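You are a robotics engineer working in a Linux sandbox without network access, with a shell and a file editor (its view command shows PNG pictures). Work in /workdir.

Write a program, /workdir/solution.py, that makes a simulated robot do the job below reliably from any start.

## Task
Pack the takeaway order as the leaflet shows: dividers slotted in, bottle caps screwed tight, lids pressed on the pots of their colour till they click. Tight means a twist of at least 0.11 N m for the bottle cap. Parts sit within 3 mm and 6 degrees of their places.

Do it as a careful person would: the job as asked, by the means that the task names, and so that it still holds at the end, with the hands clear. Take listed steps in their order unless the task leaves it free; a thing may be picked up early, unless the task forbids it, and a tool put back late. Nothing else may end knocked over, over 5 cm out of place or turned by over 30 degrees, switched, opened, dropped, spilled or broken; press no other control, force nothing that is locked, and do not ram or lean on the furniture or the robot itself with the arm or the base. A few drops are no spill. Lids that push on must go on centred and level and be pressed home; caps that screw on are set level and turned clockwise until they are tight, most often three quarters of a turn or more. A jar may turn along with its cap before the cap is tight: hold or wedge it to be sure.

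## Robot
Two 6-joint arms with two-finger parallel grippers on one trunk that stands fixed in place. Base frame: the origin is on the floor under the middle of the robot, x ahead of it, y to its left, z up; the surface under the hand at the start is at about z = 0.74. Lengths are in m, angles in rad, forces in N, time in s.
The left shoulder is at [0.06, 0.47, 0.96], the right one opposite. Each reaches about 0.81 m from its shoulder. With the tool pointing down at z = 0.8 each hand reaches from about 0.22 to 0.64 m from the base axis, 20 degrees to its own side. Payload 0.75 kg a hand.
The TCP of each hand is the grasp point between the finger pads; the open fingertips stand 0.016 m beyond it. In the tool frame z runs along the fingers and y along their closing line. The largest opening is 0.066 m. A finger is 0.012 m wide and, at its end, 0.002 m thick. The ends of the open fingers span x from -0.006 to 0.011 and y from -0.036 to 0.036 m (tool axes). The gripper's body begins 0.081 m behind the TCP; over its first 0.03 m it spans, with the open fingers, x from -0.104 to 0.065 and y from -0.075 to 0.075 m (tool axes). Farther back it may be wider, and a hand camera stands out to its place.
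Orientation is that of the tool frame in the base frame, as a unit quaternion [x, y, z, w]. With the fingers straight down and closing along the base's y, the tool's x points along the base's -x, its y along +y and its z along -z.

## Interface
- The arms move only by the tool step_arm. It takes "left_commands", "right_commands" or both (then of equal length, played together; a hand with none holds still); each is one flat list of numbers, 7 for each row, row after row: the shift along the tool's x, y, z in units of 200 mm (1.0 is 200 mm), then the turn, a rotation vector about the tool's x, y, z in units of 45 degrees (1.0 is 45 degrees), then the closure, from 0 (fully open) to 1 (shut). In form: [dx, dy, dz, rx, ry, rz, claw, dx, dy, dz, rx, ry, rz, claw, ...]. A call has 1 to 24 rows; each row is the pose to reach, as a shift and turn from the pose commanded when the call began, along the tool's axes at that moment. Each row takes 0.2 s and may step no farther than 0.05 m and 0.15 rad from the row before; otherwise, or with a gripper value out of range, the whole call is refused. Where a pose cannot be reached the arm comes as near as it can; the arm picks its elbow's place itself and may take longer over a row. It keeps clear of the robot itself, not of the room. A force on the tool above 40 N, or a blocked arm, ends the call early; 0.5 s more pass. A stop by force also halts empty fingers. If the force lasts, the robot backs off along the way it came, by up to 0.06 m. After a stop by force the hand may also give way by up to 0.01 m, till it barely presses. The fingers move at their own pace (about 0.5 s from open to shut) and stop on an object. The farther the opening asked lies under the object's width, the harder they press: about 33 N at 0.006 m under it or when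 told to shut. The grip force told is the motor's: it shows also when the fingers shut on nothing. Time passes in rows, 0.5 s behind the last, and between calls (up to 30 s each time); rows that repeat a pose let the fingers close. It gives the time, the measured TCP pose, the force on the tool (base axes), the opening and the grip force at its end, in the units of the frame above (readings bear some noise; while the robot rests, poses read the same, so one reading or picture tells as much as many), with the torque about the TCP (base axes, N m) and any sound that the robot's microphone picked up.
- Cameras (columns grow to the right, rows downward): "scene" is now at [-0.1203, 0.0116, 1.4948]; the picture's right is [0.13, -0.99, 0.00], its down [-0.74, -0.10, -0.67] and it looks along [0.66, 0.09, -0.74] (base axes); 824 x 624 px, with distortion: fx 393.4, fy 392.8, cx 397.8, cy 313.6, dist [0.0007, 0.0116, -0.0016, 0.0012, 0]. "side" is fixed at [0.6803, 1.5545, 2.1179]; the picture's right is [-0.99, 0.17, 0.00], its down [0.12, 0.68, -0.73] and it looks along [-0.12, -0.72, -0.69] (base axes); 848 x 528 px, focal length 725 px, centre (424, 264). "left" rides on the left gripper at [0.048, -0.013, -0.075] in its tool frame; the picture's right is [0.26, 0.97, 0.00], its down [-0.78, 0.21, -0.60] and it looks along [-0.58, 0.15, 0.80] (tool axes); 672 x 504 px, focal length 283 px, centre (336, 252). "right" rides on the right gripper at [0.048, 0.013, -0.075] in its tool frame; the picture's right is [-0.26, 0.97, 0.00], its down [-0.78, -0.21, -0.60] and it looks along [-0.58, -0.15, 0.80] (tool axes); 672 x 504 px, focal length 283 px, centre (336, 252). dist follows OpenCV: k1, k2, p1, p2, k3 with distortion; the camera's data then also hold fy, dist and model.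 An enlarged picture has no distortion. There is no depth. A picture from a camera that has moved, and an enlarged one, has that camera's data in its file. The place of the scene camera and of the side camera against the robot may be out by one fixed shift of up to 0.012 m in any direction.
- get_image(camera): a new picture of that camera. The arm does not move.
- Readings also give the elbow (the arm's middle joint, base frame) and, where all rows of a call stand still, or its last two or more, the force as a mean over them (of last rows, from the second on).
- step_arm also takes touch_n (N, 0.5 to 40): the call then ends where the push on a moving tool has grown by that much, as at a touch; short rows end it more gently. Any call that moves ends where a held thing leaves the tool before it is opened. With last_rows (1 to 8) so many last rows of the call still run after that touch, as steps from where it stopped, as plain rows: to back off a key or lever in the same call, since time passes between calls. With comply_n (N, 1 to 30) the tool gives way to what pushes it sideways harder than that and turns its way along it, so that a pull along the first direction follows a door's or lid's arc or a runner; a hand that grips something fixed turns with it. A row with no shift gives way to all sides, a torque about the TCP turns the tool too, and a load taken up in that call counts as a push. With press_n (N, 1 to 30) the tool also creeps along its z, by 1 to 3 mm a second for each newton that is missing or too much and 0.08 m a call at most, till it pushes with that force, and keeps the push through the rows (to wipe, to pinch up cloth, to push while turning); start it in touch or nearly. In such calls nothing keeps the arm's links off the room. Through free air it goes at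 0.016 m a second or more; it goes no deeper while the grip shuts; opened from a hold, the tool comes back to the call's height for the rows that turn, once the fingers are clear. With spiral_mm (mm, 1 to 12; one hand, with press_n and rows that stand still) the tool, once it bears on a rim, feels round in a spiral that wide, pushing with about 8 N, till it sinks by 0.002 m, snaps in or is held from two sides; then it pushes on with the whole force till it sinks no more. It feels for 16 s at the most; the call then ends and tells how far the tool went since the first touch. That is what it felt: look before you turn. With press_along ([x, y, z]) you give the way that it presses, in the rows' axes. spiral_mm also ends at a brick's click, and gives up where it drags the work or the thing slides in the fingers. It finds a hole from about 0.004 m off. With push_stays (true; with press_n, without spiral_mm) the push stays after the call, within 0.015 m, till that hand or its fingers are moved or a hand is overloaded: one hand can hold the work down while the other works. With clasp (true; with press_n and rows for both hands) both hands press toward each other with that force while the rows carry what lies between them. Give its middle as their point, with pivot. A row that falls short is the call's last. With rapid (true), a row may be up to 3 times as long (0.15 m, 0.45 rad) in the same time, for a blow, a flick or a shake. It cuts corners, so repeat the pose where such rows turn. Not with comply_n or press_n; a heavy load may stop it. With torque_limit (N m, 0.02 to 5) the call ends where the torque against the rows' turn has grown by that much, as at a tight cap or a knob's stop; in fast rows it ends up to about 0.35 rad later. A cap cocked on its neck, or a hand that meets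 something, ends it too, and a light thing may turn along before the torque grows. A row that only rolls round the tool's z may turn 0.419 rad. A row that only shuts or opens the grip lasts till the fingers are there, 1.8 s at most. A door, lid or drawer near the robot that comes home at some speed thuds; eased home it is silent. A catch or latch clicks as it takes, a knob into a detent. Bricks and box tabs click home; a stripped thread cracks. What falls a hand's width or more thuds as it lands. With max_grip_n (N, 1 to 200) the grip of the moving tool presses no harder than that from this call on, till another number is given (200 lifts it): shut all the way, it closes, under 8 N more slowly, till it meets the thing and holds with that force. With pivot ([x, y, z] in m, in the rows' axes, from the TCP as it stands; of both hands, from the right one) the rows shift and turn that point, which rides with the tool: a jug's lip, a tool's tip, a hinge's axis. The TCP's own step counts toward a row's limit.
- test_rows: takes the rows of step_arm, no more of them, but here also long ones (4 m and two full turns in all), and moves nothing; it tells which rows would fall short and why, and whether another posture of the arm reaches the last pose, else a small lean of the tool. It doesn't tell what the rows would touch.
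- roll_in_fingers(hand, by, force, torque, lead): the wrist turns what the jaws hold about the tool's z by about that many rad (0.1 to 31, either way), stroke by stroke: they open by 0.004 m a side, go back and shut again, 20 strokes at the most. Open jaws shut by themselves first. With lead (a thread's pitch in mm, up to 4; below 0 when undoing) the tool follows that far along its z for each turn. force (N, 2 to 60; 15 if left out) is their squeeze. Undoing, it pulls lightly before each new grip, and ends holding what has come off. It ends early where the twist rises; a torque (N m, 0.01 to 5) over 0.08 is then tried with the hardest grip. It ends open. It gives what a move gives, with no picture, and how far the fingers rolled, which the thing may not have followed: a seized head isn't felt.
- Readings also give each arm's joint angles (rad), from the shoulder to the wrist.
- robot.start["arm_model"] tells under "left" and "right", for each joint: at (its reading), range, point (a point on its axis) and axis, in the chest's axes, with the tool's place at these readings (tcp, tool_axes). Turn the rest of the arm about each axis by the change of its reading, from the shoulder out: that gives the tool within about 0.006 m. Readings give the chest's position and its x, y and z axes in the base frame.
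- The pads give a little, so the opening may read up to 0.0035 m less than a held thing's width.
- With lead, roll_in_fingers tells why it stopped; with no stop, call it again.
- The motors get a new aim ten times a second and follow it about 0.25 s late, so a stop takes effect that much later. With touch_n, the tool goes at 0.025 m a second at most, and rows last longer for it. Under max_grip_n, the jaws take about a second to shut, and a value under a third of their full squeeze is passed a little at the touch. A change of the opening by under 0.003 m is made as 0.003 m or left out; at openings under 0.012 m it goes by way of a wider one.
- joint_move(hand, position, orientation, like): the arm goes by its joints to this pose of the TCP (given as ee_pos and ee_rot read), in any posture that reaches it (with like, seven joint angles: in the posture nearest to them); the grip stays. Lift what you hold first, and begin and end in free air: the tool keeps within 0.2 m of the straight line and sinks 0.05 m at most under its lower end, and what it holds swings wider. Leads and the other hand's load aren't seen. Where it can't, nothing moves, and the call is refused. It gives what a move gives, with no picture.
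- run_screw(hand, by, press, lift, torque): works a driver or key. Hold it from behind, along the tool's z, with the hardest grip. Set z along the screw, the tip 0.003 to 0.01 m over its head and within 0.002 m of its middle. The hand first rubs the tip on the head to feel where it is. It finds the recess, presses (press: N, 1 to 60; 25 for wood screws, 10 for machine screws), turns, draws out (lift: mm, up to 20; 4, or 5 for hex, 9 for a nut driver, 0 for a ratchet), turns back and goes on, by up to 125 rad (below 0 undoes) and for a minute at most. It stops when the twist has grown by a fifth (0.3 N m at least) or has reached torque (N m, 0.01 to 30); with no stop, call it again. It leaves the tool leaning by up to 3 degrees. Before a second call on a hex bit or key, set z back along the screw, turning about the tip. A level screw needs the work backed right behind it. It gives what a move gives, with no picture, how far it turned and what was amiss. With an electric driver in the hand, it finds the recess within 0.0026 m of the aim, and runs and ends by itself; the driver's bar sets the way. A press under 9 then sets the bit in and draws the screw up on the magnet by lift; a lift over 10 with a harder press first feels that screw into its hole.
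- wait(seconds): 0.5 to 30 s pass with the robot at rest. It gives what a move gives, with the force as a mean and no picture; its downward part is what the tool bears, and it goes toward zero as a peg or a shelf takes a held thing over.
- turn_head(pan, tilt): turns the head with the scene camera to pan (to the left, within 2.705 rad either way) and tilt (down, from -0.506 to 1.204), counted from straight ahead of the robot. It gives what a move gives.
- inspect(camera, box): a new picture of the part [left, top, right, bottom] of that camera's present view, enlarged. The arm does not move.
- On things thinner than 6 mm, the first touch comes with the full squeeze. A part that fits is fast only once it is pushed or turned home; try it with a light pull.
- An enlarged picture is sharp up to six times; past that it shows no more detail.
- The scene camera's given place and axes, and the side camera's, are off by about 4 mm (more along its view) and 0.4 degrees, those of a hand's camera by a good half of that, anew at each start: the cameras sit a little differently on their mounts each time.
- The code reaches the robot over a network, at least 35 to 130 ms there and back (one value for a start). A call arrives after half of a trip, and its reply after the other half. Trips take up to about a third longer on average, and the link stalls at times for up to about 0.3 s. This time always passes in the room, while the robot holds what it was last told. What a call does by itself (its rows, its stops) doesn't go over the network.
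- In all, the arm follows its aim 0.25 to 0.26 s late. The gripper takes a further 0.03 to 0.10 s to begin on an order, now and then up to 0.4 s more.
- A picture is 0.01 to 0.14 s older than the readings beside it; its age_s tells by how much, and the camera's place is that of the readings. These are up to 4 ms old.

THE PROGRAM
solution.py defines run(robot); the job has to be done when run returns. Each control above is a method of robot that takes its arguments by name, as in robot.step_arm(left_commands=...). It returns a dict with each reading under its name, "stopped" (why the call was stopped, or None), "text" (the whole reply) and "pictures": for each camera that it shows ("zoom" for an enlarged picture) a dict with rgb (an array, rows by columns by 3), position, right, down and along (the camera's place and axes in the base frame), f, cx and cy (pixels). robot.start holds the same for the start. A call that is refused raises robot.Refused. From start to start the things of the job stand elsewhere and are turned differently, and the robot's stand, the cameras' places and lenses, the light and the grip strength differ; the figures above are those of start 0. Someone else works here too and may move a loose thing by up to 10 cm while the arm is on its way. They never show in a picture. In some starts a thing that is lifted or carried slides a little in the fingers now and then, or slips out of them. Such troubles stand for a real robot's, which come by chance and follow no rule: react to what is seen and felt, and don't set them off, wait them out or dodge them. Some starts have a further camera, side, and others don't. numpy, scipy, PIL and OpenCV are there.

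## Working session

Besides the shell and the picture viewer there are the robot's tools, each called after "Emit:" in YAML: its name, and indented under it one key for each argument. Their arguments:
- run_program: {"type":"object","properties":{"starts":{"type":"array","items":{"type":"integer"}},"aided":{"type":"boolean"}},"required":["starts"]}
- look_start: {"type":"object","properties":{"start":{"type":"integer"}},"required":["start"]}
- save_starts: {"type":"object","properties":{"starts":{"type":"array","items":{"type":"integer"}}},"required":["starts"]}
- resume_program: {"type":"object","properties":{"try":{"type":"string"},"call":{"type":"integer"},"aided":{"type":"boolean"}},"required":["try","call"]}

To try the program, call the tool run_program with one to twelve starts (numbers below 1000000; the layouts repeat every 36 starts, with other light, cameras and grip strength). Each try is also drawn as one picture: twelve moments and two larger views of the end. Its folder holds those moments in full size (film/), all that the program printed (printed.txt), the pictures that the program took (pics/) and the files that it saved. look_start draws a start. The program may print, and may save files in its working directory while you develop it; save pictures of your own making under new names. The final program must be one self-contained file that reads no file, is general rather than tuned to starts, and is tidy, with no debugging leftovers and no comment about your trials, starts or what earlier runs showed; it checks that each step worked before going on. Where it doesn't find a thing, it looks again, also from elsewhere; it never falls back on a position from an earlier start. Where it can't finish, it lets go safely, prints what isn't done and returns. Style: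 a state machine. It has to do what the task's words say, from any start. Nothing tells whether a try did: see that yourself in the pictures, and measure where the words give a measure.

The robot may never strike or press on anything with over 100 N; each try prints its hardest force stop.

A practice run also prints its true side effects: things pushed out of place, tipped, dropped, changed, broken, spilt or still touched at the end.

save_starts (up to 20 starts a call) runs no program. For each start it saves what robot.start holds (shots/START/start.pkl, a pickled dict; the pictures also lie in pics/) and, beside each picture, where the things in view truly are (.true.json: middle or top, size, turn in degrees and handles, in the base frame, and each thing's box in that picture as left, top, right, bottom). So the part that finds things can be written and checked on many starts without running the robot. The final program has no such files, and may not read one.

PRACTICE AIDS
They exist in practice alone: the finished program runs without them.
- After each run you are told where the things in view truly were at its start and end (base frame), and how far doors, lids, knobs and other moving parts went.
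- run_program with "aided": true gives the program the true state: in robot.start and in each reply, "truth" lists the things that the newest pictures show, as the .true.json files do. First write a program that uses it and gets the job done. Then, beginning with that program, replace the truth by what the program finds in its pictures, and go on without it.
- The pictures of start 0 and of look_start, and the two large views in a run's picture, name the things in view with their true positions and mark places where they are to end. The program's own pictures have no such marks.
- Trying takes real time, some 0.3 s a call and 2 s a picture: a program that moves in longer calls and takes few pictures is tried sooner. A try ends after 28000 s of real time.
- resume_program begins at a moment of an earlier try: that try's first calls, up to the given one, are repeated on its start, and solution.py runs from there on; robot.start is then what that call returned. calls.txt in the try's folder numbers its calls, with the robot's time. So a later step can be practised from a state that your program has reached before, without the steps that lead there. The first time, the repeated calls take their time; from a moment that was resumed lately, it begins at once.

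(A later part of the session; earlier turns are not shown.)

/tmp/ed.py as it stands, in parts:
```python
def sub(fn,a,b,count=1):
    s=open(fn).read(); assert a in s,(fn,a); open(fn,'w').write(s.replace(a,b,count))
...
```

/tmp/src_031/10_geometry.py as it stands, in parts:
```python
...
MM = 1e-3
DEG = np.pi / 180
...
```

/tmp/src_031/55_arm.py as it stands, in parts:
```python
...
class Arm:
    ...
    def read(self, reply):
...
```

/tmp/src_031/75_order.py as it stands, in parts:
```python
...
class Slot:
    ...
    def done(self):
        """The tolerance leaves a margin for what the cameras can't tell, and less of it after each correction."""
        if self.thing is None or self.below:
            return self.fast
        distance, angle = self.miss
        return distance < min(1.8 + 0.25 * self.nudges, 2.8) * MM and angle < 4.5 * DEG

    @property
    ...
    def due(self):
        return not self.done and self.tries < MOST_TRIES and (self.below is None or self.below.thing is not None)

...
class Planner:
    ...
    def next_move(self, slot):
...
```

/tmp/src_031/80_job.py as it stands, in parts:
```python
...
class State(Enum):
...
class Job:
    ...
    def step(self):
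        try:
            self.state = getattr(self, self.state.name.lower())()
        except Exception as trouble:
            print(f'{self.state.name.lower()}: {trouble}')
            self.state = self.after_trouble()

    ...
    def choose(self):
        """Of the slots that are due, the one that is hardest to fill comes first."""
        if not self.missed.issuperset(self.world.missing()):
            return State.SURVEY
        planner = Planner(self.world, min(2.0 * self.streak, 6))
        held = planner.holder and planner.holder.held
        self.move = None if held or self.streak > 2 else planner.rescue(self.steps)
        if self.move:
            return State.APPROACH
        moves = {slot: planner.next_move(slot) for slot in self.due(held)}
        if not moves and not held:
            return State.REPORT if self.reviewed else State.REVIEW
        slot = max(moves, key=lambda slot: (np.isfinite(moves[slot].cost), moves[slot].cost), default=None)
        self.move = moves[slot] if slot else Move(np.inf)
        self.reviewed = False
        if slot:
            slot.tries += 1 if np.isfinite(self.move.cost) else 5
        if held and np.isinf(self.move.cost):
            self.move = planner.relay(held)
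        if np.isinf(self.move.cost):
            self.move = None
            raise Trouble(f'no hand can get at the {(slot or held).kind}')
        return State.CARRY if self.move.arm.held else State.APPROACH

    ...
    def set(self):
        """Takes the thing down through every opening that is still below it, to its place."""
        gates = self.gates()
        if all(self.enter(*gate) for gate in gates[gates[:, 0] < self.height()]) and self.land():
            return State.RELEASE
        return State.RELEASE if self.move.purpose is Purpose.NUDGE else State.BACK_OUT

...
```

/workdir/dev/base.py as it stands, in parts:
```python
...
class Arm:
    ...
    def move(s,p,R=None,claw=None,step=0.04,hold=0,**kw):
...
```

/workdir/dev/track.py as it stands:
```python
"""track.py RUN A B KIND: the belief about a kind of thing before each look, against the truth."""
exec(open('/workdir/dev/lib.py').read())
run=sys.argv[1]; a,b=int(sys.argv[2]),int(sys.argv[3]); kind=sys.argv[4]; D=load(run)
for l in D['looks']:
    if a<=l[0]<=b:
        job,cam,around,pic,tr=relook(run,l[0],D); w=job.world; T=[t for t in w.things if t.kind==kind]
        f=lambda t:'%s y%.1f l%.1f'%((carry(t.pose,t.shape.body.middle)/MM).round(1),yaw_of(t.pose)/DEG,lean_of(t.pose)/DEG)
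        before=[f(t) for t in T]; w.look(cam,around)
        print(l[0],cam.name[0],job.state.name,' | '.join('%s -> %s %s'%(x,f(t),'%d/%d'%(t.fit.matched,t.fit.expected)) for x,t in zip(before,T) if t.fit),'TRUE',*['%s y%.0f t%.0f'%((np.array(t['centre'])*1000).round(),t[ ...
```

```bash
cd /workdir; export OMP_NUM_THREADS=1 OPENBLAS_NUM_THREADS=1; python3 dev/yaws.py 031_start111 031_start116 031_start159 031_start54 | cut -c1-520; for r in runs/02[6-8]* runs/031*; do echo "$(basename $r) $(grep ^true $r/printed.txt)"; done | cut -c1-175
```

```text
031_start111 | 95:A +0(short d BRING) 132:B +0(toast BRING)
031_start116 | 79:A -1(short d BRING) 121:B +0(toast BRING) 420:B -5(bottle NUDGE)
031_start159 | 104:B +0(short d BRING) 168:A +0(toast BRING) 654:A +4(bottle NUDGE)
031_start54 | 94:B +0(short d OFFER) 152:A +0(toast BRING)
026_start37 true lr1.0 sr0.7 sr1.0 tt1.7 tt1.0 be0.7 be1.1 be1.6 cp0.7/z-5 cp1.1/z-5 cp1.6/z-5 rt1.6 yt1.1 gt0.3 rd1.6
026_start38 true lr1.0 sr0.8 sr0.4 tt0.3 tt1.0 be1.8 be1.8 be0.4 cp1.8/z-5 cp1.8/z-5 cp0.4/z-5 rt1.2 yt0.7 gt0.8 rd1.2
026_start39 true lr7.0/y4/t5 sr6.2/y6/t11/z9 tt0.1 tt1.3 be0.3 be6.2 be2.2 cp6.2/z-5 cp2.2/z-5
026_start40 true lr1.0 sr0.7 sr0.5 tt1.4 tt2.3 be0.5 be0.7 be0.8 cp0.5/z-5 cp0.7/z-5 cp0.8/z-5 rt0.3 yt0.9 gt1.1 rd0.3
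026_start41 true lr0.0 sr0.8 sr0.2 tt0.9 tt1.6 be0.9 be1.1 be1.5 cp0.9/z-5 cp1.1/z-5 cp1.5/z-5 rt0.5 yt1.2 gt1.4 rd0.5
026_start42 true lr0.0 sr0.5 sr0.6/y-3 tt1.2 tt1.2 be1.0 be1.6 be0.8 cp1.0/z-5 cp1.6/z-5 cp0.8/z-5 rt1.5 yt1.4 gt1.7 rd1.5
026_start44 true lr0.0 sr0.3 sr0.3 tt2.2
026_start45 true lr0.0 sr0.6 sr0.9 tt1.1 tt0.2 be0.4 be1.8 be0.8 cp0.4/z-5 cp1.8/z-5 cp0.8/z-5 rt0.3 yt0.6 gt1.0 rd0.3
026_start50 true lr1.0 sr1.1 sr0.5 tt1.0 tt1.4 be1.1 be0.5 be0.5 cp1.1/z-5 cp0.5/z-5 cp0.5/z-5 rt0.5 yt0.5 gt1.1 rd0.5
026_start51 true lr1.4 sr0.6 sr0.8/y14 tt0.2 tt0.2
026_start52 true lr0.0 sr0.8 sr0.7 tt0.0 tt1.0 be0.8 be0.7 be0.9 cp0.7/z-5 cp0.9/z-5
026_start53 true lr1.0 sr1.2 sr1.0 tt1.5 tt1.2 be1.1 be1.8 be0.3 cp1.1/z-5 cp1.8/z-5 cp0.3/z-5 rt1.0 yt0.5 gt1.1 rd1.0
027_start73 true lr0.0/t3 sr0.2/y9/t2 sr0.9/y2 tt1.0 tt0.5 be6.7/t5 be22.0/t31/z-7 be6.2 cp11.6/t5/z-5 cp50.8/t31/z-22 cp6.2/z-5 rt0.9 yt2.9 gt0.5
027_start75 true lr0.0 sr0.5/y3 sr0.5 tt0.0 tt1.0 be2.1 be0.5 be0.5 cp2.1/z-5 cp0.5/z-5 cp0.5/z-5 rt2.1 yt1.1 gt1.5 rd2.1
027_start76 true lr1.0 sr0.4 sr0.4 tt1.9 tt0.6 be0.9 be1.6 be1.4 cp0.9/z-5 cp1.6/z-5 cp1.4/z-5 rt1.4 yt0.9 gt1.8 rd1.4
027_start78 true lr0.0 sr0.6 sr0.6 tt1.2 tt1.2 be1.6 be0.6 be1.1 cp1.6/z-5 cp0.6/z-5 cp1.1/z-5 rt1.7 yt0.5 gt1.6 rd1.7
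027_start80 true lr0.0 sr0.6 sr0.6 tt0.6 tt1.8 be1.9 be1.5 be0.8 cp1.9/z-5 cp1.5/z-5 cp0.8/z-5 rt0.3 yt1.3 gt0.8 rd0.3
027_start87 true lr0.0 sr0.6/y3 sr0.5 tt1.1 be0.4 be0.8 be1.4 cp0.4/z-5 cp0.8/z-5 cp1.4/z-5 rt0.2 yt0.5 gt0.4 rd0.2
027_start88 true lr1.0 sr0.5 sr0.5 tt1.4 tt1.0 be1.8 be0.5 be0.5 cp1.8/z-5 cp0.5/z-5 cp0.5/z-5 rt1.1 yt0.5 gt2.1 rd1.1
027_start89 true lr0.0 sr0.2 sr1.3 tt1.3 tt0.9 be0.5 be1.3 be0.6 cp0.5/z-5 cp1.3/z-5 cp0.6/z-5 rt1.7 yt1.1 gt0.5 rd1.7
028_start109 true lr1.0 sr1.3 sr1.0/y2 tt1.7 tt0.8 be1.1 be1.2 be1.6 cp1.1/z-5 cp1.2/z-5 cp1.6/z-5 rt1.6 yt1.1 gt1.3 rd1.6
028_start123 true lr0.0 sr0.7 sr0.7/y3 tt0.0 tt1.0 be2.0 be1.5 be0.8 cp2.0/z-5 cp1.5/z-5 cp0.8/z-5 rt1.5 yt1.6 gt0.8 rd1.5
028_start18 true lr1.0 sr0.5 sr1.5 tt1.0 tt1.0 be1.8 be1.5 cp1.8/z-5 cp1.5/z-5 rt0.5 yt1.1 gt0.5 rd0.5
028_start19 true lr1.0 sr0.9 sr1.1 tt0.6 tt0.6 be1.3 be0.9 be0.3 cp1.3/z-5 cp0.9/z-5 cp0.3/z-5 rt0.7 yt1.9 gt1.3 rd0.7
028_start20 true lr0.0 sr0.7 sr0.7 tt0.0 tt0.0 be0.8 be0.8 be1.5 cp0.8/z-5 cp0.8/z-5 cp1.5/z-5 rt0.6 yt0.7 gt1.5 rd0.6
028_start21 true lr0.0 sr0.5 sr0.5 tt1.0 tt0.0 be1.5 be1.1 be0.5 cp1.5/z-5 cp1.1/z-5 cp0.5/z-5 rt1.1 yt0.5 gt0.5 rd1.1
028_start22 true lr0.0 sr1.0 sr0.5 tt1.9 tt0.1 be0.3 be1.0 be0.9 cp0.3/z-5 cp1.0/z-5 cp0.9/z-5 rt1.1 yt0.5 gt1.4 rd1.1
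028_start23 true lr1.0 sr0.5 sr0.5 tt1.0 tt1.0 be0.5 be0.5 be1.1 cp0.5/z-5 cp0.5/z-5 cp1.1/z-5 rt2.1 yt0.5 gt0.5 rd2.1
028_start24 true lr0.0 sr0.9 sr0.8 tt0.4 tt1.1 be1.1 be1.2 be0.5 cp1.1/z-5 cp1.2/z-5 cp0.5/z-5 rt0.5 yt1.5 gt1.5 rd0.5
028_start25 true lr1.4 sr0.5 sr1.7/y2 tt1.1 tt2.1 be1.2 be1.2 be1.6 cp1.2/z-5 cp1.2/z-5 cp1.6/z-5 rt0.8 yt1.9 gt1.3 rd0.8
031_start111 true lr1.0 sr0.8 sr0.8 tt2.0 tt1.0 be2.3 be0.7 be0.8 cp2.3/z-5 cp0.7/z-5 cp0.8/z-5 rt0.6 yt0.8 gt0.8 rd0.6
031_start116 true lr0.0 sr0.7/y-5 sr0.8 tt1.6 tt0.3 be1.9 be1.7 be1.0 cp1.9/z-5 cp1.7/z-5 cp1.0/z-5 rt0.4 yt1.5 gt1.9 rd0.4
031_start159 true lr1.0 sr1.6/y4 sr1.6 tt1.0 tt1.0 be0.7 be0.7 be1.5 cp0.7/z-5 cp0.7/z-5 cp1.5/z-5 rt1.5 yt0.7 gt0.8 rd1.5
031_start54 true lr1.0 sr0.5 sr0.5 tt0.0 tt1.4 be0.5 be1.1 be0.5 cp0.5/z-5 cp1.1/z-5 cp0.5/z-5 rt2.5 yt1.1 gt0.5 rd2.5
```

```bash
cd /workdir; export OMP_NUM_THREADS=1 OPENBLAS_NUM_THREADS=1; head -3 dev/strokes.py | cut -c1-200; python3 dev/strokes.py 031_start116 2>&1 | cut -c1-200 | head -30; python3 dev/calls.py 031_start116 404 420 | cut -c1-220; sed -n 150,222p src/55_arm.py
```

```text
"""strokes.py [-v] RUN...: sideways wander of the pads in every screw stroke."""
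exec(open('/workdir/dev/lib.py').read())
V='-v' in sys.argv; rows=[]
lean 0.0 n 1 median 4.1 p90 4.1 max 4.1 late []
lean 8.0 n 3 median 6.4 p90 7.1 max 7.3 late [7. 6.]
lean 15.0 n 3 median 3.6 p90 4.1 max 4.2 late [4. 3.]
lean 22.0 n 6 median 3.5 p90 7.3 max 8.7 late [9. 6.]
lean 36.0 n 4 median 5.5 p90 6.4 max 6.4 late []
404 get_image left
405 l 2 cmd [  3.9   2.2 -13.5] -0 pos [546.2  61.1 902.7] F [ 1.6 -3.5  4.3] Tz 0.08 w 54.0/0   
406 get_image left
407 l 1 cmd [-2.6 -2.5 -2.9] 0 pos [545.6  60.8 899.6] F [ 1.9 -0.5  6.1] Tz 0.10 w 54.0/0   
408 l 1 cmd [-0.5 -0.  -1.9] 0 pos [544.9  61.1 895.7] F [ 2.5 -1.1  3.9] Tz 0.05 w 54.0/0   
409 l 2 cmd [ -0.3  -0.3 -17.5] -0 pos [544.8  60.5 880.2] F [ 2.3 -1.7  4.5] Tz 0.01 w 54.0/0   
410 l 1 cmd [-0.1  0.2 -1.1] -0 pos [544.6  60.2 879.7] F [ 2.2 -0.3  3.9] Tz 0.04 w 54.0/0   
411 l 1 cmd [-0.  0. -0.] -0 pos [544.7  60.1 878.6] F [-6.9  6.5  3. ] Tz -0.06 w 35.8/33  {'max_grip_n': 60} 
412 l 2 cmd [ -4.7   4.2 -12.4] 0 pos [544.4  61.1 878.1] F [ 3.1 -2.7  8.8] Tz -0.07 w 35.8/33   
413 l 2 cmd [ -4.2   3.1 -14.5] 0 pos [543.7  61.3 878.2] F [ 7.2 -6.3 15.7] Tz -0.09 w 35.8/33   
414 l 2 cmd [ -3.7   2.9 -13.8] 0 pos [543.3  61.4 877.9] F [10.5 -9.1 24.2] Tz 0.04 w 35.8/33   
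415 l 1 cmd [ 0.4 -0.2 -2.3] 0 pos [542.2  61.5 877.8] F [-7.3  8.1 22.6] Tz 0.01 w 35.8/33   
416 l 10 cmd [8.6 0.6 3.7] 42 pos [540.8  61.6 877.9] F [-15.1  13.8  -3.5] Tz 0.00 w 35.8/33 stopped in row 4 (left hand): the torque grew by the amount asked; the commanded pose is now the measured one {'torque_limit':
417 l 1 cmd [ 0. -0.  0.] 0 pos [540.7  61.5 877.9] F [-12.7  11.8  -3.2] Tz 0.00 w 35.8/33   
418 l 1 cmd [-0.  0. -0.] 0 pos [541.3  61.8 878. ] F [-2.1  1.8  2.3] Tz 0.02 w 49.9/0   
419 l 3 cmd [ 0.8 -1.2 45.6] 0 pos [540.4  62.  905.2] F [ 2.4 -2.8 -6.8] Tz -0.03 w 49.9/0   
420 get_image left
        lag, trust = wrap(inverse(self.side, command) - self.reading), np.abs(moved).max() / 0.15
        sag = np.clip(trust, 0.4, 1) * (way != 0) * (lag - way * FRICTION)
        if stopped:
            self.lag, self.trim = np.zeros(6), np.zeros(6)
        elif trust >= 1:
            self.lag, self.trim = lag - sag, np.zeros(6)
        else:
            trim = np.clip(self.trim + sag, -MOST_TRIM, MOST_TRIM)
            self.lag, self.trim = lag - (trim - self.trim), trim

    def wrist_fix(self, frame, goal):
        """Joint readings at which the wrist alone has put a frame in the tool above a goal, and turned like it."""
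        M = self.pose @ frame
        axes, points = link_poses(self.side, self.reading + self.error)[3:]
        rates = np.c_[np.cross(axes, M[:3, 3] - self.base.position - points)[:, :2], axes[:, 2]]
        miss = np.r_[(goal - M)[:2, 3], wrap(yaw_of(goal) - yaw_of(M))]
        return self.reading + np.r_[0, 0, 0, np.linalg.solve(rates[3:].T, miss)]

    def slacken(self, lag):
        """Takes the command back to so far from the readings, so that the arm stops pushing."""
        self.send(resample([forward(self.side, self.reading + x) for x in (self.lag, lag)], 0.008, 0.14))
        self.lag = lag

    def relax(self):
        self.lag, self.trim = self.lag + self.trim, np.zeros(6)
        self.slacken(np.zeros(6))

    def set_opening(self, opening):
        self.claw = float(np.clip(1 - opening / OPENING, 0, 1))

    def grip(self, opening, **options):
        self.set_opening(opening)
        return self.send([forward(self.side, self.reading + self.lag)], **options)


class Push:
    """A frame in an arm's tool that bears straight down on something, at whatever height it rests."""

    def __init__(self, arm, frame):
        self.arm, self.frame = arm, frame
        self.force = 0.0
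        self.friction = FRICTION * np.sign(self.give(arm.reading).round(5))
        self.trim = np.zeros(6)

    def give(self, q):
        """By how much the joints yield to each newton."""
        _, _, tool, axes, points = link_poses(self.arm.side, q)
        return -np.cross(axes, (tool @ self.frame)[:3, 3] - points)[:, 2] / STIFFNESS

    def joints(self, goals):
        height = (self.arm.pose @ self.frame)[2, 3]
        return self.arm.joints_for(shift(z=height - goals[0][2, 3]) @ goals @ inv(self.frame))

    def step(self, goals, force, **options):
        """Takes the frame from over the first goal through the others, and makes up for how far it was pushed aside."""
        arm, joints = self.arm, self.joints(goals)
        commands = [forward(arm.side, arm.reading + arm.lag)]
        for last, q in zip(joints, joints[1:]):
            self.friction = np.where(np.abs(q - last) > 1e-3, np.sign(q - last) * FRICTION, self.friction)
            commands.append(forward(arm.side, q + self.friction + force * self.give(q) + self.trim))
        reply = arm.send(resample(commands, 0.008, 0.14), **options)
        if reply['stopped']:
            self.force, arm.lag, self.trim = 0.0, np.zeros(6), np.zeros(6)
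            self.friction = FRICTION * np.sign(self.give(arm.reading).round(5))
        else:
            self.force, arm.lag = force, wrap(inverse(arm.side, commands[-1]) - arm.reading)
            self.trim += 0.6 * (self.joints(goals[-1:])[0] - arm.reading) * [1, 1, 1, 1, 1, 0]
        return reply

    def build(self, goal, force):
        while self.force < force:
            if self.step(np.array([goal, goal]), min(self.force + 7, force))['stopped']:
                raise Trouble('the hand has met something hard')
```

```bash
cd /workdir; export OMP_NUM_THREADS=1 OPENBLAS_NUM_THREADS=1; python3 dev/track.py 031_start116 400 445 'short divider' | cut -c1-330; python3 dev/track.py 031_start116 1050 1062 'short divider' | cut -c1-330; cat src/60_world.py | sed -n 1,200p
```

```text
401 l CHECK [514.9  89.7 762. ] y-74.7 l0.2 -> [514.1  90.2 762. ] y-74.8 l0.8 32/42 TRUE [449.  67. 762.] y-75 t0 [513.  84. 762.] y-75 t0
404 l APPROACH  TRUE [449.  67. 762.] y-75 t0 [513.  84. 762.] y-75 t0
406 l SCREW  TRUE [449.  67. 762.] y-75 t0 [513.  84. 762.] y-75 t0
420 l CHECK  TRUE [449.  68. 762.] y-75 t0 [511.  85. 762.] y-80 t0
423 l APPROACH  TRUE [449.  68. 762.] y-75 t0 [511.  85. 762.] y-80 t0
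425 l APPROACH  TRUE [449.  68. 762.] y-75 t0 [511.  85. 762.] y-80 t0
427 l GRIP  TRUE [449.  68. 762.] y-75 t0 [511.  85. 762.] y-80 t0
431 l GRIP  TRUE [449.  68. 762.] y-75 t0 [511.  85. 762.] y-80 t0
437 l CHECK  TRUE [449.  68. 762.] y-75 t0 [511.  85. 762.] y-80 t0
440 l APPROACH  TRUE [449.  68. 762.] y-75 t0 [511.  85. 762.] y-80 t0
442 l APPROACH  TRUE [449.  68. 762.] y-75 t0 [511.  85. 762.] y-80 t0
444 l GRIP  TRUE [449.  68. 762.] y-75 t0 [511.  85. 762.] y-80 t0
1050 l CHECK [512.1  93.1 762.3] y-79.1 l0.4 -> [512.1  93.1 762.3] y-79.2 l0.4 32/36 | [449.   76.  762.4] y-75.1 l0.1 -> [448.9  76.2 762.4] y-75.2 l0.1 83/87 TRUE [447.  70. 762.] y-76 t0 [511.  87. 762.] y-80 t0
1054 s REVIEW [512.1  93.1 762.3] y-79.2 l0.4 -> [511.7  93.  762.4] y-79.9 l1.3 30/30 | [448.9  76.2 762.4] y-75.2 l0.1 -> [448.5  76.  762.5] y-76.1 l1.5 31/31 TRUE [447.  70. 762.] y-76 t0 [511.  87. 762.] y-80 t0
1055 l REVIEW [448.5  76.  762.5] y-76.1 l1.5 -> [448.5  75.9 762.9] y-75.6 l1.2 29/29 TRUE [447.  70. 762.] y-76 t0 [511.  87. 762.] y-80 t0
1056 r REVIEW  TRUE [447.  70. 762.] y-76 t0 [511.  87. 762.] y-80 t0
1057 s SURVEY  TRUE [447.  70. 762.] y-76 t0 [511.  87. 762.] y-80 t0
1058 s SURVEY [511.8  93.3 762.5] y-79.9 l1.2 -> [511.7  93.1 762.5] y-80.0 l1.3 29/30 | [448.6  76.2 762.9] y-75.5 l1.1 -> [448.5  75.9 762.8] y-75.5 l1.0 30/31 TRUE [447.  70. 762.] y-76 t0 [511.  87. 762.] y-80 t0
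1059 s SURVEY  TRUE [447.  70. 762.] y-76 t0 [511.  87. 762.] y-80 t0
1060 s SURVEY  TRUE [447.  70. 762.] y-76 t0 [511.  87. 762.] y-80 t0
1061 l SURVEY [448.5  75.9 762.8] y-75.5 l1.0 -> [449.   76.  762.6] y-75.5 l1.0 19/25 TRUE [447.  70. 762.] y-76 t0 [511.  87. 762.] y-80 t0
1062 r SURVEY  TRUE [447.  70. 762.] y-76 t0 [511.  87. 762.] y-80 t0


# ------------------------------------------------------------------------------------------------------- world

INVENTORY = (['carrier', 'leaflet', 'rack', 'long divider'] + 2 * ['short divider'] + 3 * ['bottle']
             + [c + part for part in (' pot', ' lid') for c in SAUCES] + 2 * ['toast'] + 3 * ['cap'])
FLAT = np.array([1, 1, 0, 0, 0, 1])                 # the ways in which a standing thing can move
SLIDE = np.array([5, 0.3, 4, 10, 90, 10]) * MM      # of a thing in the fingers
SHOVE = sigmas(3, 1.5, 1.5, 2)                      # of one that has been touched
SHARP = 1.6 * MM                                    # per pixel, up to which a picture can tell such a jump
RACK_SLOTS = [shift(0, y, 7 * MM) for y in (0.04, 0.0, -0.04)]
YAWS = {'leaflet': (-24, 25, 4), 'rack': (-180, 180, 9)}        # at which these are looked for, in degrees
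TABLE_LOW, TABLE_HIGH = np.array([0.17, -0.62]), np.array([0.86, 0.85])


def given_pose(picture):
    u, _, v = np.linalg.svd(np.stack([picture['right'], picture['down'], picture['along']], 1))
    return pose(u @ v, picture['position'])


def distinct(poses, count):
    """The first few poses that aren't close to an earlier one."""
    kept = []
    for M in poses:
        if all(norm((M - other)[:3, 3]) > 0.02 or abs(wrap(yaw_of(M) - yaw_of(other))) > 0.3 for other in kept):
            kept.append(M)
        if len(kept) == count:
            break
    return kept


class World:
    """What is known of the robot and the things, and the looking that keeps it up to date."""

    def __init__(self, robot):
        self.robot = robot
        self.rng = np.random.default_rng(0)
        self.belief = Filter()
        self.arms = [Arm(self, name) for name in SIDES]
        pictures = robot.start['pictures']
        self.scene = Camera(self.belief, 'scene', given_pose(pictures['scene']), sigmas(8, 10, 0.5, 0.5))
        self.cameras = [self.scene] + [arm.camera for arm in self.arms]
        for camera in self.cameras:
            camera.lens = View(pictures[camera.name], np.ones(3))
            camera.lens.rgb = None
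            camera.grey = np.full(3, 128.0)
        self.things = [Thing(self.belief, kind) for kind in INVENTORY]
        self.carrier, self.leaflet, self.rack = self.things[:3]
        self.leaflet.local = spin(-np.pi / 2)
        for divider, slot in zip(self.things[3:6], RACK_SLOTS):
            divider.reset(self.rack, slot, sigmas(1, 0.4, 1, 0.5))
            divider.found = True
        self.table = np.array([[0.29, -0.25], [0.29, 0.25]])
        self.sounds = ''
        self.read(robot.start)

    def read(self, reply):
        self.sounds += reply.get('heard', '')
        for arm in self.arms:
            arm.read(reply)

    def photograph(self, camera, around=None):
        """A new picture, enlarged to the part that shows some points if they are given."""
        if around is None:
            reply = self.robot.get_image(camera=camera.name)
        else:
            lens = camera.lens
            pixels = lens.project(carry(inv(camera.pose), around))
            low, high = np.clip(pixels.min(0), 0, lens.size), np.clip(pixels.max(0), 0, lens.size)
            size = lens.size * np.clip(((high - low + 12) / lens.size).max(), 1 / 5, 0.98)
            low = np.clip((low + high - size) / 2, 0, lens.size - size)
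            reply = self.robot.inspect(camera=camera.name, box=[int(round(v)) for v in (*low, *(low + size))])
        self.sounds += reply.get('heard', '')
        return reply['pictures'][camera.name if around is None else 'zoom']

    def bodies(self, camera):
        """Everything that may stand in the way of a view: body, pose and the thing that it is, if any."""
        robot = [(PLATFORM, np.eye(4))] + [(body, M) for arm in self.arms for body, M in arm.bodies()
                                           if body is not arm.palm or camera is not arm.camera]
        return [(*part, None) for part in robot] + [(t.shape.body, t.pose, t) for t in self.things if t.known]

    def obstacles(self, *but):
        """What the hands have to keep clear of. A thing that is missing may well be where it was last seen."""
        standing = [t for t in self.things if not t.carried_by and not any(t is b or t.rides_on(b) for b in but)]
        return [(PLATFORM, np.eye(4))] + [(t.shape.body, t.pose) for t in standing]

    def on_table(self, points):
        """Whether points lie over that part of the table which is spanned by the things that have stood on it."""
        feet = [carry(t.pose, t.shape.body.corners)[:, :2] for t in self.things if t.known and t.parent is None]
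        feet = np.concatenate(feet + [self.table])
        hull = ConvexHull(feet)
        self.table = feet[hull.vertices]
        return np.all(points[..., :2] @ hull.equations[:, :2].T + hull.equations[:, 2] < 0, -1)

    def member(self, camera, thing, company, bodies):
        """A thing as one of a company that moves with its first, and the bodies that may hide it or blend with it."""
        C, M, shape = camera.pose, thing.pose, thing.shape
        ray = carry(M, shape.body.middle) - C[:3, 3]
        wide = np.arcsin(min(1, (shape.body.radius + 0.03) / norm(ray)))
        screens = []
        for body, B, other in bodies:
            towards = carry(B, body.middle) - C[:3, 3]
            apart = np.arccos(np.clip(ray @ towards / norm(ray) / norm(towards), -1, 1))
            near = norm(towards) < body.radius or apart < wide + np.arcsin(body.radius / norm(towards))
            if near and other is not thing:
                blends = np.array([other is not None and other.shape.colour in ALIKE[c] for c in sorted(ALIKE)])
                screens.append((body, inv(B) @ C, blends, inv(B) @ M if other in company else None))
        return shape, inv(company[0].pose) @ M, screens

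    def group(self, camera, company):
        bodies = self.bodies(camera)
        return [self.member(camera, thing, company, bodies) for thing in company]

    def riders(self, thing):
        return [other for other in self.things if other.rides_on(thing)]

    def closures(self, thing):
        return [other for other in self.things if other.parent is thing and other.fast]

    def top(self, thing):
        """The height of a thing with what rides on it."""
        return max(carry(inv(thing.pose) @ t.pose, t.shape.body.high)[2] for t in [thing, *self.riders(thing)])

    def missing(self):
        return [thing for thing in self.things if not thing.known]

    def fit(self, view, camera, thing, riders=(), jump=np.zeros(6)):
        group = self.group(camera, [thing, *riders])
        return fit_group(view, group, inv(camera.pose) @ thing.pose, thing.doubt(camera) + np.diag(jump ** 2), self.rng)

    def in_view(self, camera, thing):
        """Whether enough of a thing should show to a camera."""
        group = self.group(camera, [thing, *self.closures(thing)])
        return len(Edges(camera.lens, group, inv(camera.pose) @ thing.pose)) >= 24

    def table_grey(self, camera, picture):
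        view, C = View(picture, np.full(3, 128.0)), camera.pose
        pixels = np.stack(np.meshgrid(*[np.arange(8, n - 8, 12) for n in view.size]), -1).reshape(-1, 2)
        rays = np.c_[(pixels - view.centre) / view.f, np.ones(len(pixels))] @ C[:3, :3].T
        spots = C[:2, 3] + rays[:, :2] * (TABLE - C[2, 3]) / np.minimum(rays[:, 2:], -1e-3)
        free = ~view.covered([(body, inv(C) @ B) for body, B, *_ in self.bodies(camera)], 6)[pixels[:, 1], pixels[:, 0]]
        colours = view.rgb[pixels[:, 1], pixels[:, 0]]
        tint = np.abs(colours / (colours.mean(1, keepdims=True) + 1) - camera.grey / camera.grey.mean()).max(1)
        bare = free & (tint < 0.14) & np.all((spots > [0.27, -0.4]) & (spots < [0.8, 0.62]), 1)
        if bare.sum() > 40:
            camera.grey = np.median(colours[bare], 0)
        return camera.grey

    def absorb(self, A, fit, floor):
        self.belief.update(A, *fit.damped(floor))

    def measure(self, view, camera, thing, focus):
        """Fits a thing near where it is expected, or else farther off, the more so if it is in focus.

        Only a good fit counts. A view from afar, or of a plate's edge, can't tell a jump; nor is one believed
        of a held thing that has just been seen.
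        """
        closures, held = self.closures(thing), isinstance(thing.parent, Arm)
        eye = carry(inv(thing.pose), camera.position)
        blur = (0.15 + 400 / view.f) * norm(eye)
        floor = thing.shape.vagueness * sigmas(0.15 + 0.8 * blur, 0.3 + 0.8 * blur, 0.25, 0.1)
        edge_on = thing.shape.size[1] < 5 * MM and abs(eye[1]) < 0.02 + 0.2 * norm(eye)
        telling = norm(eye) < SHARP * view.f and not edge_on and not (held and thing.steady)
        fit = self.fit(view, camera, thing, closures, SLIDE * (held and telling))
        if fit is None:
            return
        fit.felt, doubt, jump = held, thing.doubt(camera), np.zeros(6)
        if held and telling and fit.evidence(floor, doubt + np.diag(SLIDE ** 2)) > fit.evidence(floor, doubt) + 2:
            jump = SLIDE
        step = SLIDE if held else SHOVE if thing.parent else in_axes_of(thing.pose, SHOVE * FLAT)
        for scale, below, lead in ((1, 0.65 * (not held), 0.2), (3.5, 0.9 * focus, 0.12)):
            if telling and fit.expected >= 35 and fit.share < below:
                wide = self.fit(view, camera, thing, closures, scale * step)
                if wide and wide.beats(fit, lead):
                    fit, jump = wide, scale * step
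        if fit.good:
            thing.loosen(jump)
            thing.steady |= telling and fit.share > 0.7
            self.absorb(thing.sensitivity_from(camera), fit, floor)
        for member in (thing, *closures):
            member.fit = fit

    def gone(self, thing, enough=30):
        """Whether the latest picture lacks most edges of a thing and of what rides on it, or has them far off."""
        fits = [t.fit for t in [thing, *self.riders(thing)] if t.fit and not t.fast]
        expected = sum(fit.expected for fit in fits)
        far_off = thing.fit is not None and thing.fit.share > 0.8 and thing.fit.surprise > 30
        return expected >= enough and (far_off or sum(fit.matched for fit in fits) < 0.35 * expected)

    def lose(self, thing):
        """Gives a thing up as missing from wherever it was."""
        if thing.slot:
            thing.slot.empty()
        thing.put_on_table(thing.pose)
        thing.found, thing.upset = False, True

    def measure_fingers(self, view, arm):
        for s, shape in FINGER_SHAPES.items():
            M = inv(arm.camera.local) @ shift(y=s * arm.opening / 2)
            A = np.zeros((6, len(self.belief.cov)))
```

```bash
cd /workdir; export OMP_NUM_THREADS=1 OPENBLAS_NUM_THREADS=1; cat > /tmp/e.py <<'E'
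exec(open('/tmp/ed.py').read())
sub('src/75_order.py',"""        return distance < min(1.8 + 0.25 * self.nudges, 2.8) * MM and angle < 4.5 * DEG
""","""        return distance < min(1.7 + 0.25 * self.nudges, 2.8) * MM and angle < min(3 + 0.5 * self.nudges, 5.5) * DEG
""")
sub('src/80_job.py',"""        moves = {slot: planner.next_move(slot) for slot in self.due(held)}
        if not moves and not held:
            return State.REPORT if self.reviewed else State.REVIEW
""","""        slots = self.due(held)
        begun = any(slot.tries for step in self.steps if set(slots) & set(step) for slot in step)
        if not (held or begun or self.reviewed):
            return State.REVIEW
        if not (held or slots):
            return State.REPORT
        moves = {slot: planner.next_move(slot) for slot in slots}
""")
sub('src/80_job.py',"""        if slot:
            slot.tries += 1 if np.isfinite(self.move.cost) else 5
""","""        if slot and np.isinf(self.move.cost):
            slot.tries, slot.nudges = slot.tries + 5, slot.nudges + 2 * (slot.thing is not None)
        elif slot:
            slot.tries += 1
""")
sub('src/80_job.py','''"""Of the slots that are due, the one that is hardest to fill comes first."""''','''"""Of the slots that are due, the one that is hardest to fill comes first. A review follows every step."""''')
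E
python3 /tmp/e.py; cat dev/resume.py; cat dev/x_run.py; cat /tmp/opt.py; cat dev/build.sh
```

```text
"""resume.py RUN CALL [STATE]: writes /tmp/resume.py with the job as it was after that call."""
import sys,pickle,base64
D=pickle.load(open(f'/workdir/runs/{sys.argv[1]}/log.pkl','rb')); n=int(sys.argv[2])
m=[m for m in D['marks'] if m[0]==n and (len(sys.argv)<4 or m[1]==sys.argv[3])][0]
open('/tmp/resume.py','w').write('RESUME=(%d,%r)\n'%(n,base64.b64encode(m[2]).decode())); print(m[1],len(m[2]))
def run(robot):
    job=begin(robot); drive(job,lambda j: j.world.robot.n>globals().get('STOP',1e9) or j.troubles>globals().get('MOST',8) or all(s.done for st in j.steps[:globals().get('UNTIL',99)] for s in st) and 'UNTIL' in globals() and j.state is State.CHOOSE); judge(job); finish(job)
MOST=10
#!/bin/bash
# build.sh [extra files]: solution.py = src + extra
cd /workdir; cat src/[0-9]*.py "$@" > solution.py; python3 -m py_compile solution.py && wc -l solution.py
```

```bash
cd /workdir; export OMP_NUM_THREADS=1 OPENBLAS_NUM_THREADS=1; python3 dev/resume.py 031_start116 716 CHOOSE; cat > /tmp/opt2.py <<'E'
MOST=10
STOP=775
E
dev/build.sh dev/harness.py dev/x_run.py /tmp/opt2.py /tmp/resume.py; cat runs/031_start116/calls.txt | sed -n 714,718p | cut -c1-150
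```

```text
CHOOSE 232230
2670 solution.py
714 922.5 s step_arm
715 923.8 s step_arm
716 923.9 s get_image
717 932.1 s step_arm
718 933.5 s step_arm
```

Emit:
resume_program:
  try: "031_start116"
  call: 716
  aided: true

```text
start 116: the program ran to its end; ended at 1005 s after 63 calls; force stops 0; side effects: none; picture: runs/032_start116/film.png
truly, at the start (base frame, m): takeaway carrier middle [0.484, 0.068, 0.757], turned 15.0 degrees; long divider middle [0.459, -0.156, 0.766], turned -72.0 degrees; short divider middle [0.383, -0.181, 0.766], turned -72.0 degrees; short divider middle [0.421, -0.168, 0.766], turned -72.0 degrees; ayran bottle middle [0.616, 0.314, 0.8], turned -104.0 degrees; ayran bottle middle [0.524, 0.486, 0.8], turned -141.0 degrees; ayran bottle middle [0.608, 0.225, 0.8], turned -154.0 degrees; relish pot middle [0.611, -0.45, 0.766], turned -180.0 degrees; mustard pot middle [0.761, -0.364, 0.766], turned -131.0 degrees; herb dip pot middle [0.627, -0.196, 0.766], turned 173.0 degrees; wrapped toast middle [0.373, 0.333, 0.78], turned -27.0 degrees; wrapped toast middle [0.78, 0.373, 0.78], turned -112.0 degrees; bottle cap middle [0.479, 0.225, 0.747], turned -122.0 degrees; bottle cap middle [0.474, 0.406, 0.747], turned 179.0 degrees; bottle cap middle [0.485, 0.309, 0.747], turned 98.0 degrees; red pot lid middle [0.598, -0.119, 0.745], turned 179.0 degrees
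truly, at the end (base frame, m): takeaway carrier middle [0.479, 0.078, 0.757], turned 15.0 degrees; long divider middle [0.48, 0.078, 0.762], turned -165.0 degrees; short divider middle [0.448, 0.07, 0.762], turned -76.0 degrees; short divider middle [0.512, 0.086, 0.762], turned -77.0 degrees; ayran bottle middle [0.488, 0.045, 0.803], turned -132.0 degrees; ayran bottle middle [0.55, 0.063, 0.803], turned 161.0 degrees; ayran bottle middle [0.425, 0.03, 0.803], turned 171.0 degrees; relish pot middle [0.611, -0.45, 0.766], turned -180.0 degrees; mustard pot middle [0.839, -0.394, 0.766], turned -132.0 degrees; herb dip pot middle [0.308, -0.043, 0.766], turned -144.0 degrees; wrapped toast middle [0.592, 0.107, 0.783], turned 105.0 degrees; wrapped toast middle [0.366, 0.048, 0.783], turned 104.0 degrees; bottle cap middle [0.55, 0.063, 0.859], turned 32.0 degrees; bottle cap middle [0.425, 0.03, 0.859], turned -84.0 degrees; bottle cap middle [0.488, 0.045, 0.859], turned -132.0 degrees; red pot lid middle [0.598, -0.119, 0.745], turned 179.0 degrees
approach: the yellow pot is not where it was
true lr1.0 sr1.7/y-2 sr0.6 tt1.3 tt0.3 be0.5 be1.7 be0.4 cp0.5/z-5 cp1.7/z-5 cp0.4/z-5
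calls 779 clock 1004.6 done 11
```

```bash
cd /workdir; export OMP_NUM_THREADS=1 OPENBLAS_NUM_THREADS=1; cat runs/032_start116/notes.txt | cut -c1-150;  python3 dev/track.py 032_start116 716 760 'short divider' | cut -c1-330
```

```text
 716  923.9 CHOOSE short divider NUDGE left span 0 cost 1.3 lean 15 off -22 
 721  930.5 APPROACH short divider  fit 64/70
 726  934.5 GRIP short divider open 2.2 inhand [-0.8 -0.1  1.7 -0.5  0.3  0.2] fit 25/26
 727  935.6 SET short divider err [ 0.2  1.4  0.4  0.1  0.4 -0.5] fit 25/26
 729  937.8 RELEASE short divider  fit 25/26
 730  937.8 CHECK short divider err [-0.1  0.6  0.1  0.5  0.7 -1. ] fit 61/71
 730  937.8 CHOOSE
 736  946.1 REVIEW
 736  946.1 CHOOSE yellow pot BRING right span 0 cost 13.1 lean 50 off 0 RELAY
 739  955.8 TROUBLE
 739  955.8 APPROACH yellow pot 
 741  957.7 RECOVER yellow pot 
 749  964.3 SURVEY yellow pot  fit 44/44
 749  964.3 ARRANGE yellow pot  fit 44/44
 749  964.3 CHOOSE green pot BRING right span 0 cost 10.0 lean 22 off 0 RELAY
 752  977.0 APPROACH green pot  fit 123/129
 760  984.1 GRIP green pot open 51.1 inhand [-0.8 -0.3 -3.3 -0.2 -0.  -0. ] fit 117/124
 768  991.9 CARRY green pot err [ 0.5  0.7 10.  -0.  -0.2  0.2] fit 111/122
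 770  994.4 SET green pot err [ 1.1 -0.7  0.5  0.  -0.2 -0.1] fit 111/122
 772  996.6 RELEASE green pot  fit 111/122
 773  996.6 CHECK green pot err [ 1.2 -0.5  0.3  0.   0.1 -0.1] fit 129/129
 773  996.6 CHOOSE red pot BRING right span 0 cost 10.0 lean 0 off 0 RELAY
 776 1004.6 APPROACH red pot  fit 130/130
719 l APPROACH [512.2  92.1 762. ] y-79.2 l0.0 -> [512.4  92.2 762. ] y-79.1 l0.1 57/62 | [449.   75.2 762.4] y-75.2 l0.1 -> [449.1  75.4 762.4] y-75.2 l0.2 22/25 TRUE [448.  70. 762.] y-76 t0 [511.  86. 762.] y-80 t0
721 l APPROACH [512.4  92.2 762. ] y-79.1 l0.1 -> [512.3  92.3 762. ] y-79.0 l0.1 64/70 | [449.1  75.4 762.4] y-75.2 l0.2 -> [449.1  75.3 762.4] y-75.2 l0.2 20/23 TRUE [448.  70. 762.] y-76 t0 [511.  86. 762.] y-80 t0
723 l GRIP [512.3  92.3 762. ] y-79.0 l0.1 -> [512.3  92.3 762. ] y-79.0 l0.1 64/75 | [449.1  75.3 762.4] y-75.2 l0.2 -> [449.1  75.4 762.4] y-75.2 l0.2 21/23 TRUE [448.  70. 762.] y-76 t0 [511.  86. 762.] y-80 t0
726 l GRIP [512.1  92.3 762. ] y-79.1 l0.1 -> [512.2  92.6 762.3] y-78.9 l0.6 25/26 | [449.1  75.4 762.4] y-75.2 l0.2 -> [449.1  75.3 762.4] y-75.2 l0.2 24/26 TRUE [448.  70. 762.] y-76 t0 [511.  86. 762.] y-80 t0
730 l CHECK [511.8  92.1 762. ] y-75.0 l0.1 -> [512.4  92.  762.1] y-75.9 l0.9 61/71 | [449.1  75.3 762.4] y-75.2 l0.2 -> [449.2  75.3 762.4] y-75.2 l0.2 23/26 TRUE [448.  70. 762.] y-76 t0 [512.  86. 762.] y-77 t1
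734 s REVIEW [512.4  92.  762.1] y-75.9 l0.9 -> [512.1  91.9 762.4] y-77.0 l1.0 51/56 | [449.2  75.3 762.4] y-75.2 l0.2 -> [448.8  75.1 762.4] y-76.1 l1.1 50/59 TRUE [448.  70. 762.] y-76 t0 [512.  86. 762.] y-77 t1
735 l REVIEW [512.1  91.9 762.4] y-77.0 l1.0 -> [512.   91.9 762.7] y-76.3 l0.8 27/31 | [448.8  75.1 762.4] y-76.1 l1.1 -> [448.8  75.  762.5] y-75.6 l0.5 12/17 TRUE [448.  70. 762.] y-76 t0 [512.  86. 762.] y-77 t1
736 r REVIEW  TRUE [448.  70. 762.] y-76 t0 [512.  86. 762.] y-77 t1
739 r APPROACH  TRUE [448.  70. 762.] y-76 t0 [512.  86. 762.] y-77 t1
744 s SURVEY  TRUE [448.  70. 762.] y-76 t0 [512.  86. 762.] y-77 t1
745 s SURVEY [511.5  91.4 762.7] y-76.5 l0.8 -> [511.9  91.9 762.8] y-76.4 l0.8 36/45 | [448.2  74.6 762.5] y-75.7 l0.5 -> [448.7  74.9 762.6] y-75.6 l0.6 55/61 TRUE [448.  70. 762.] y-76 t0 [512.  86. 762.] y-77 t1
746 s SURVEY  TRUE [448.  70. 762.] y-76 t0 [512.  86. 762.] y-77 t1
747 s SURVEY  TRUE [448.  70. 762.] y-76 t0 [512.  86. 762.] y-77 t1
748 l SURVEY [512.   91.9 762.8] y-76.4 l0.8 -> [512.   91.9 763. ] y-76.3 l0.8 24/30 | [448.8  74.9 762.6] y-75.6 l0.6 -> [448.8  74.9 762.7] y-75.6 l0.6 14/17 TRUE [448.  70. 762.] y-76 t0 [512.  86. 762.] y-77 t1
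749 r SURVEY  TRUE [448.  70. 762.] y-76 t0 [512.  86. 762.] y-77 t1
752 r APPROACH  TRUE [448.  70. 762.] y-76 t0 [512.  86. 762.] y-77 t1
754 r GRIP  TRUE [448.  70. 762.] y-76 t0 [512.  86. 762.] y-77 t1
760 r GRIP  TRUE [448.  70. 762.] y-76 t0 [512.  86. 762.] y-77 t1
```

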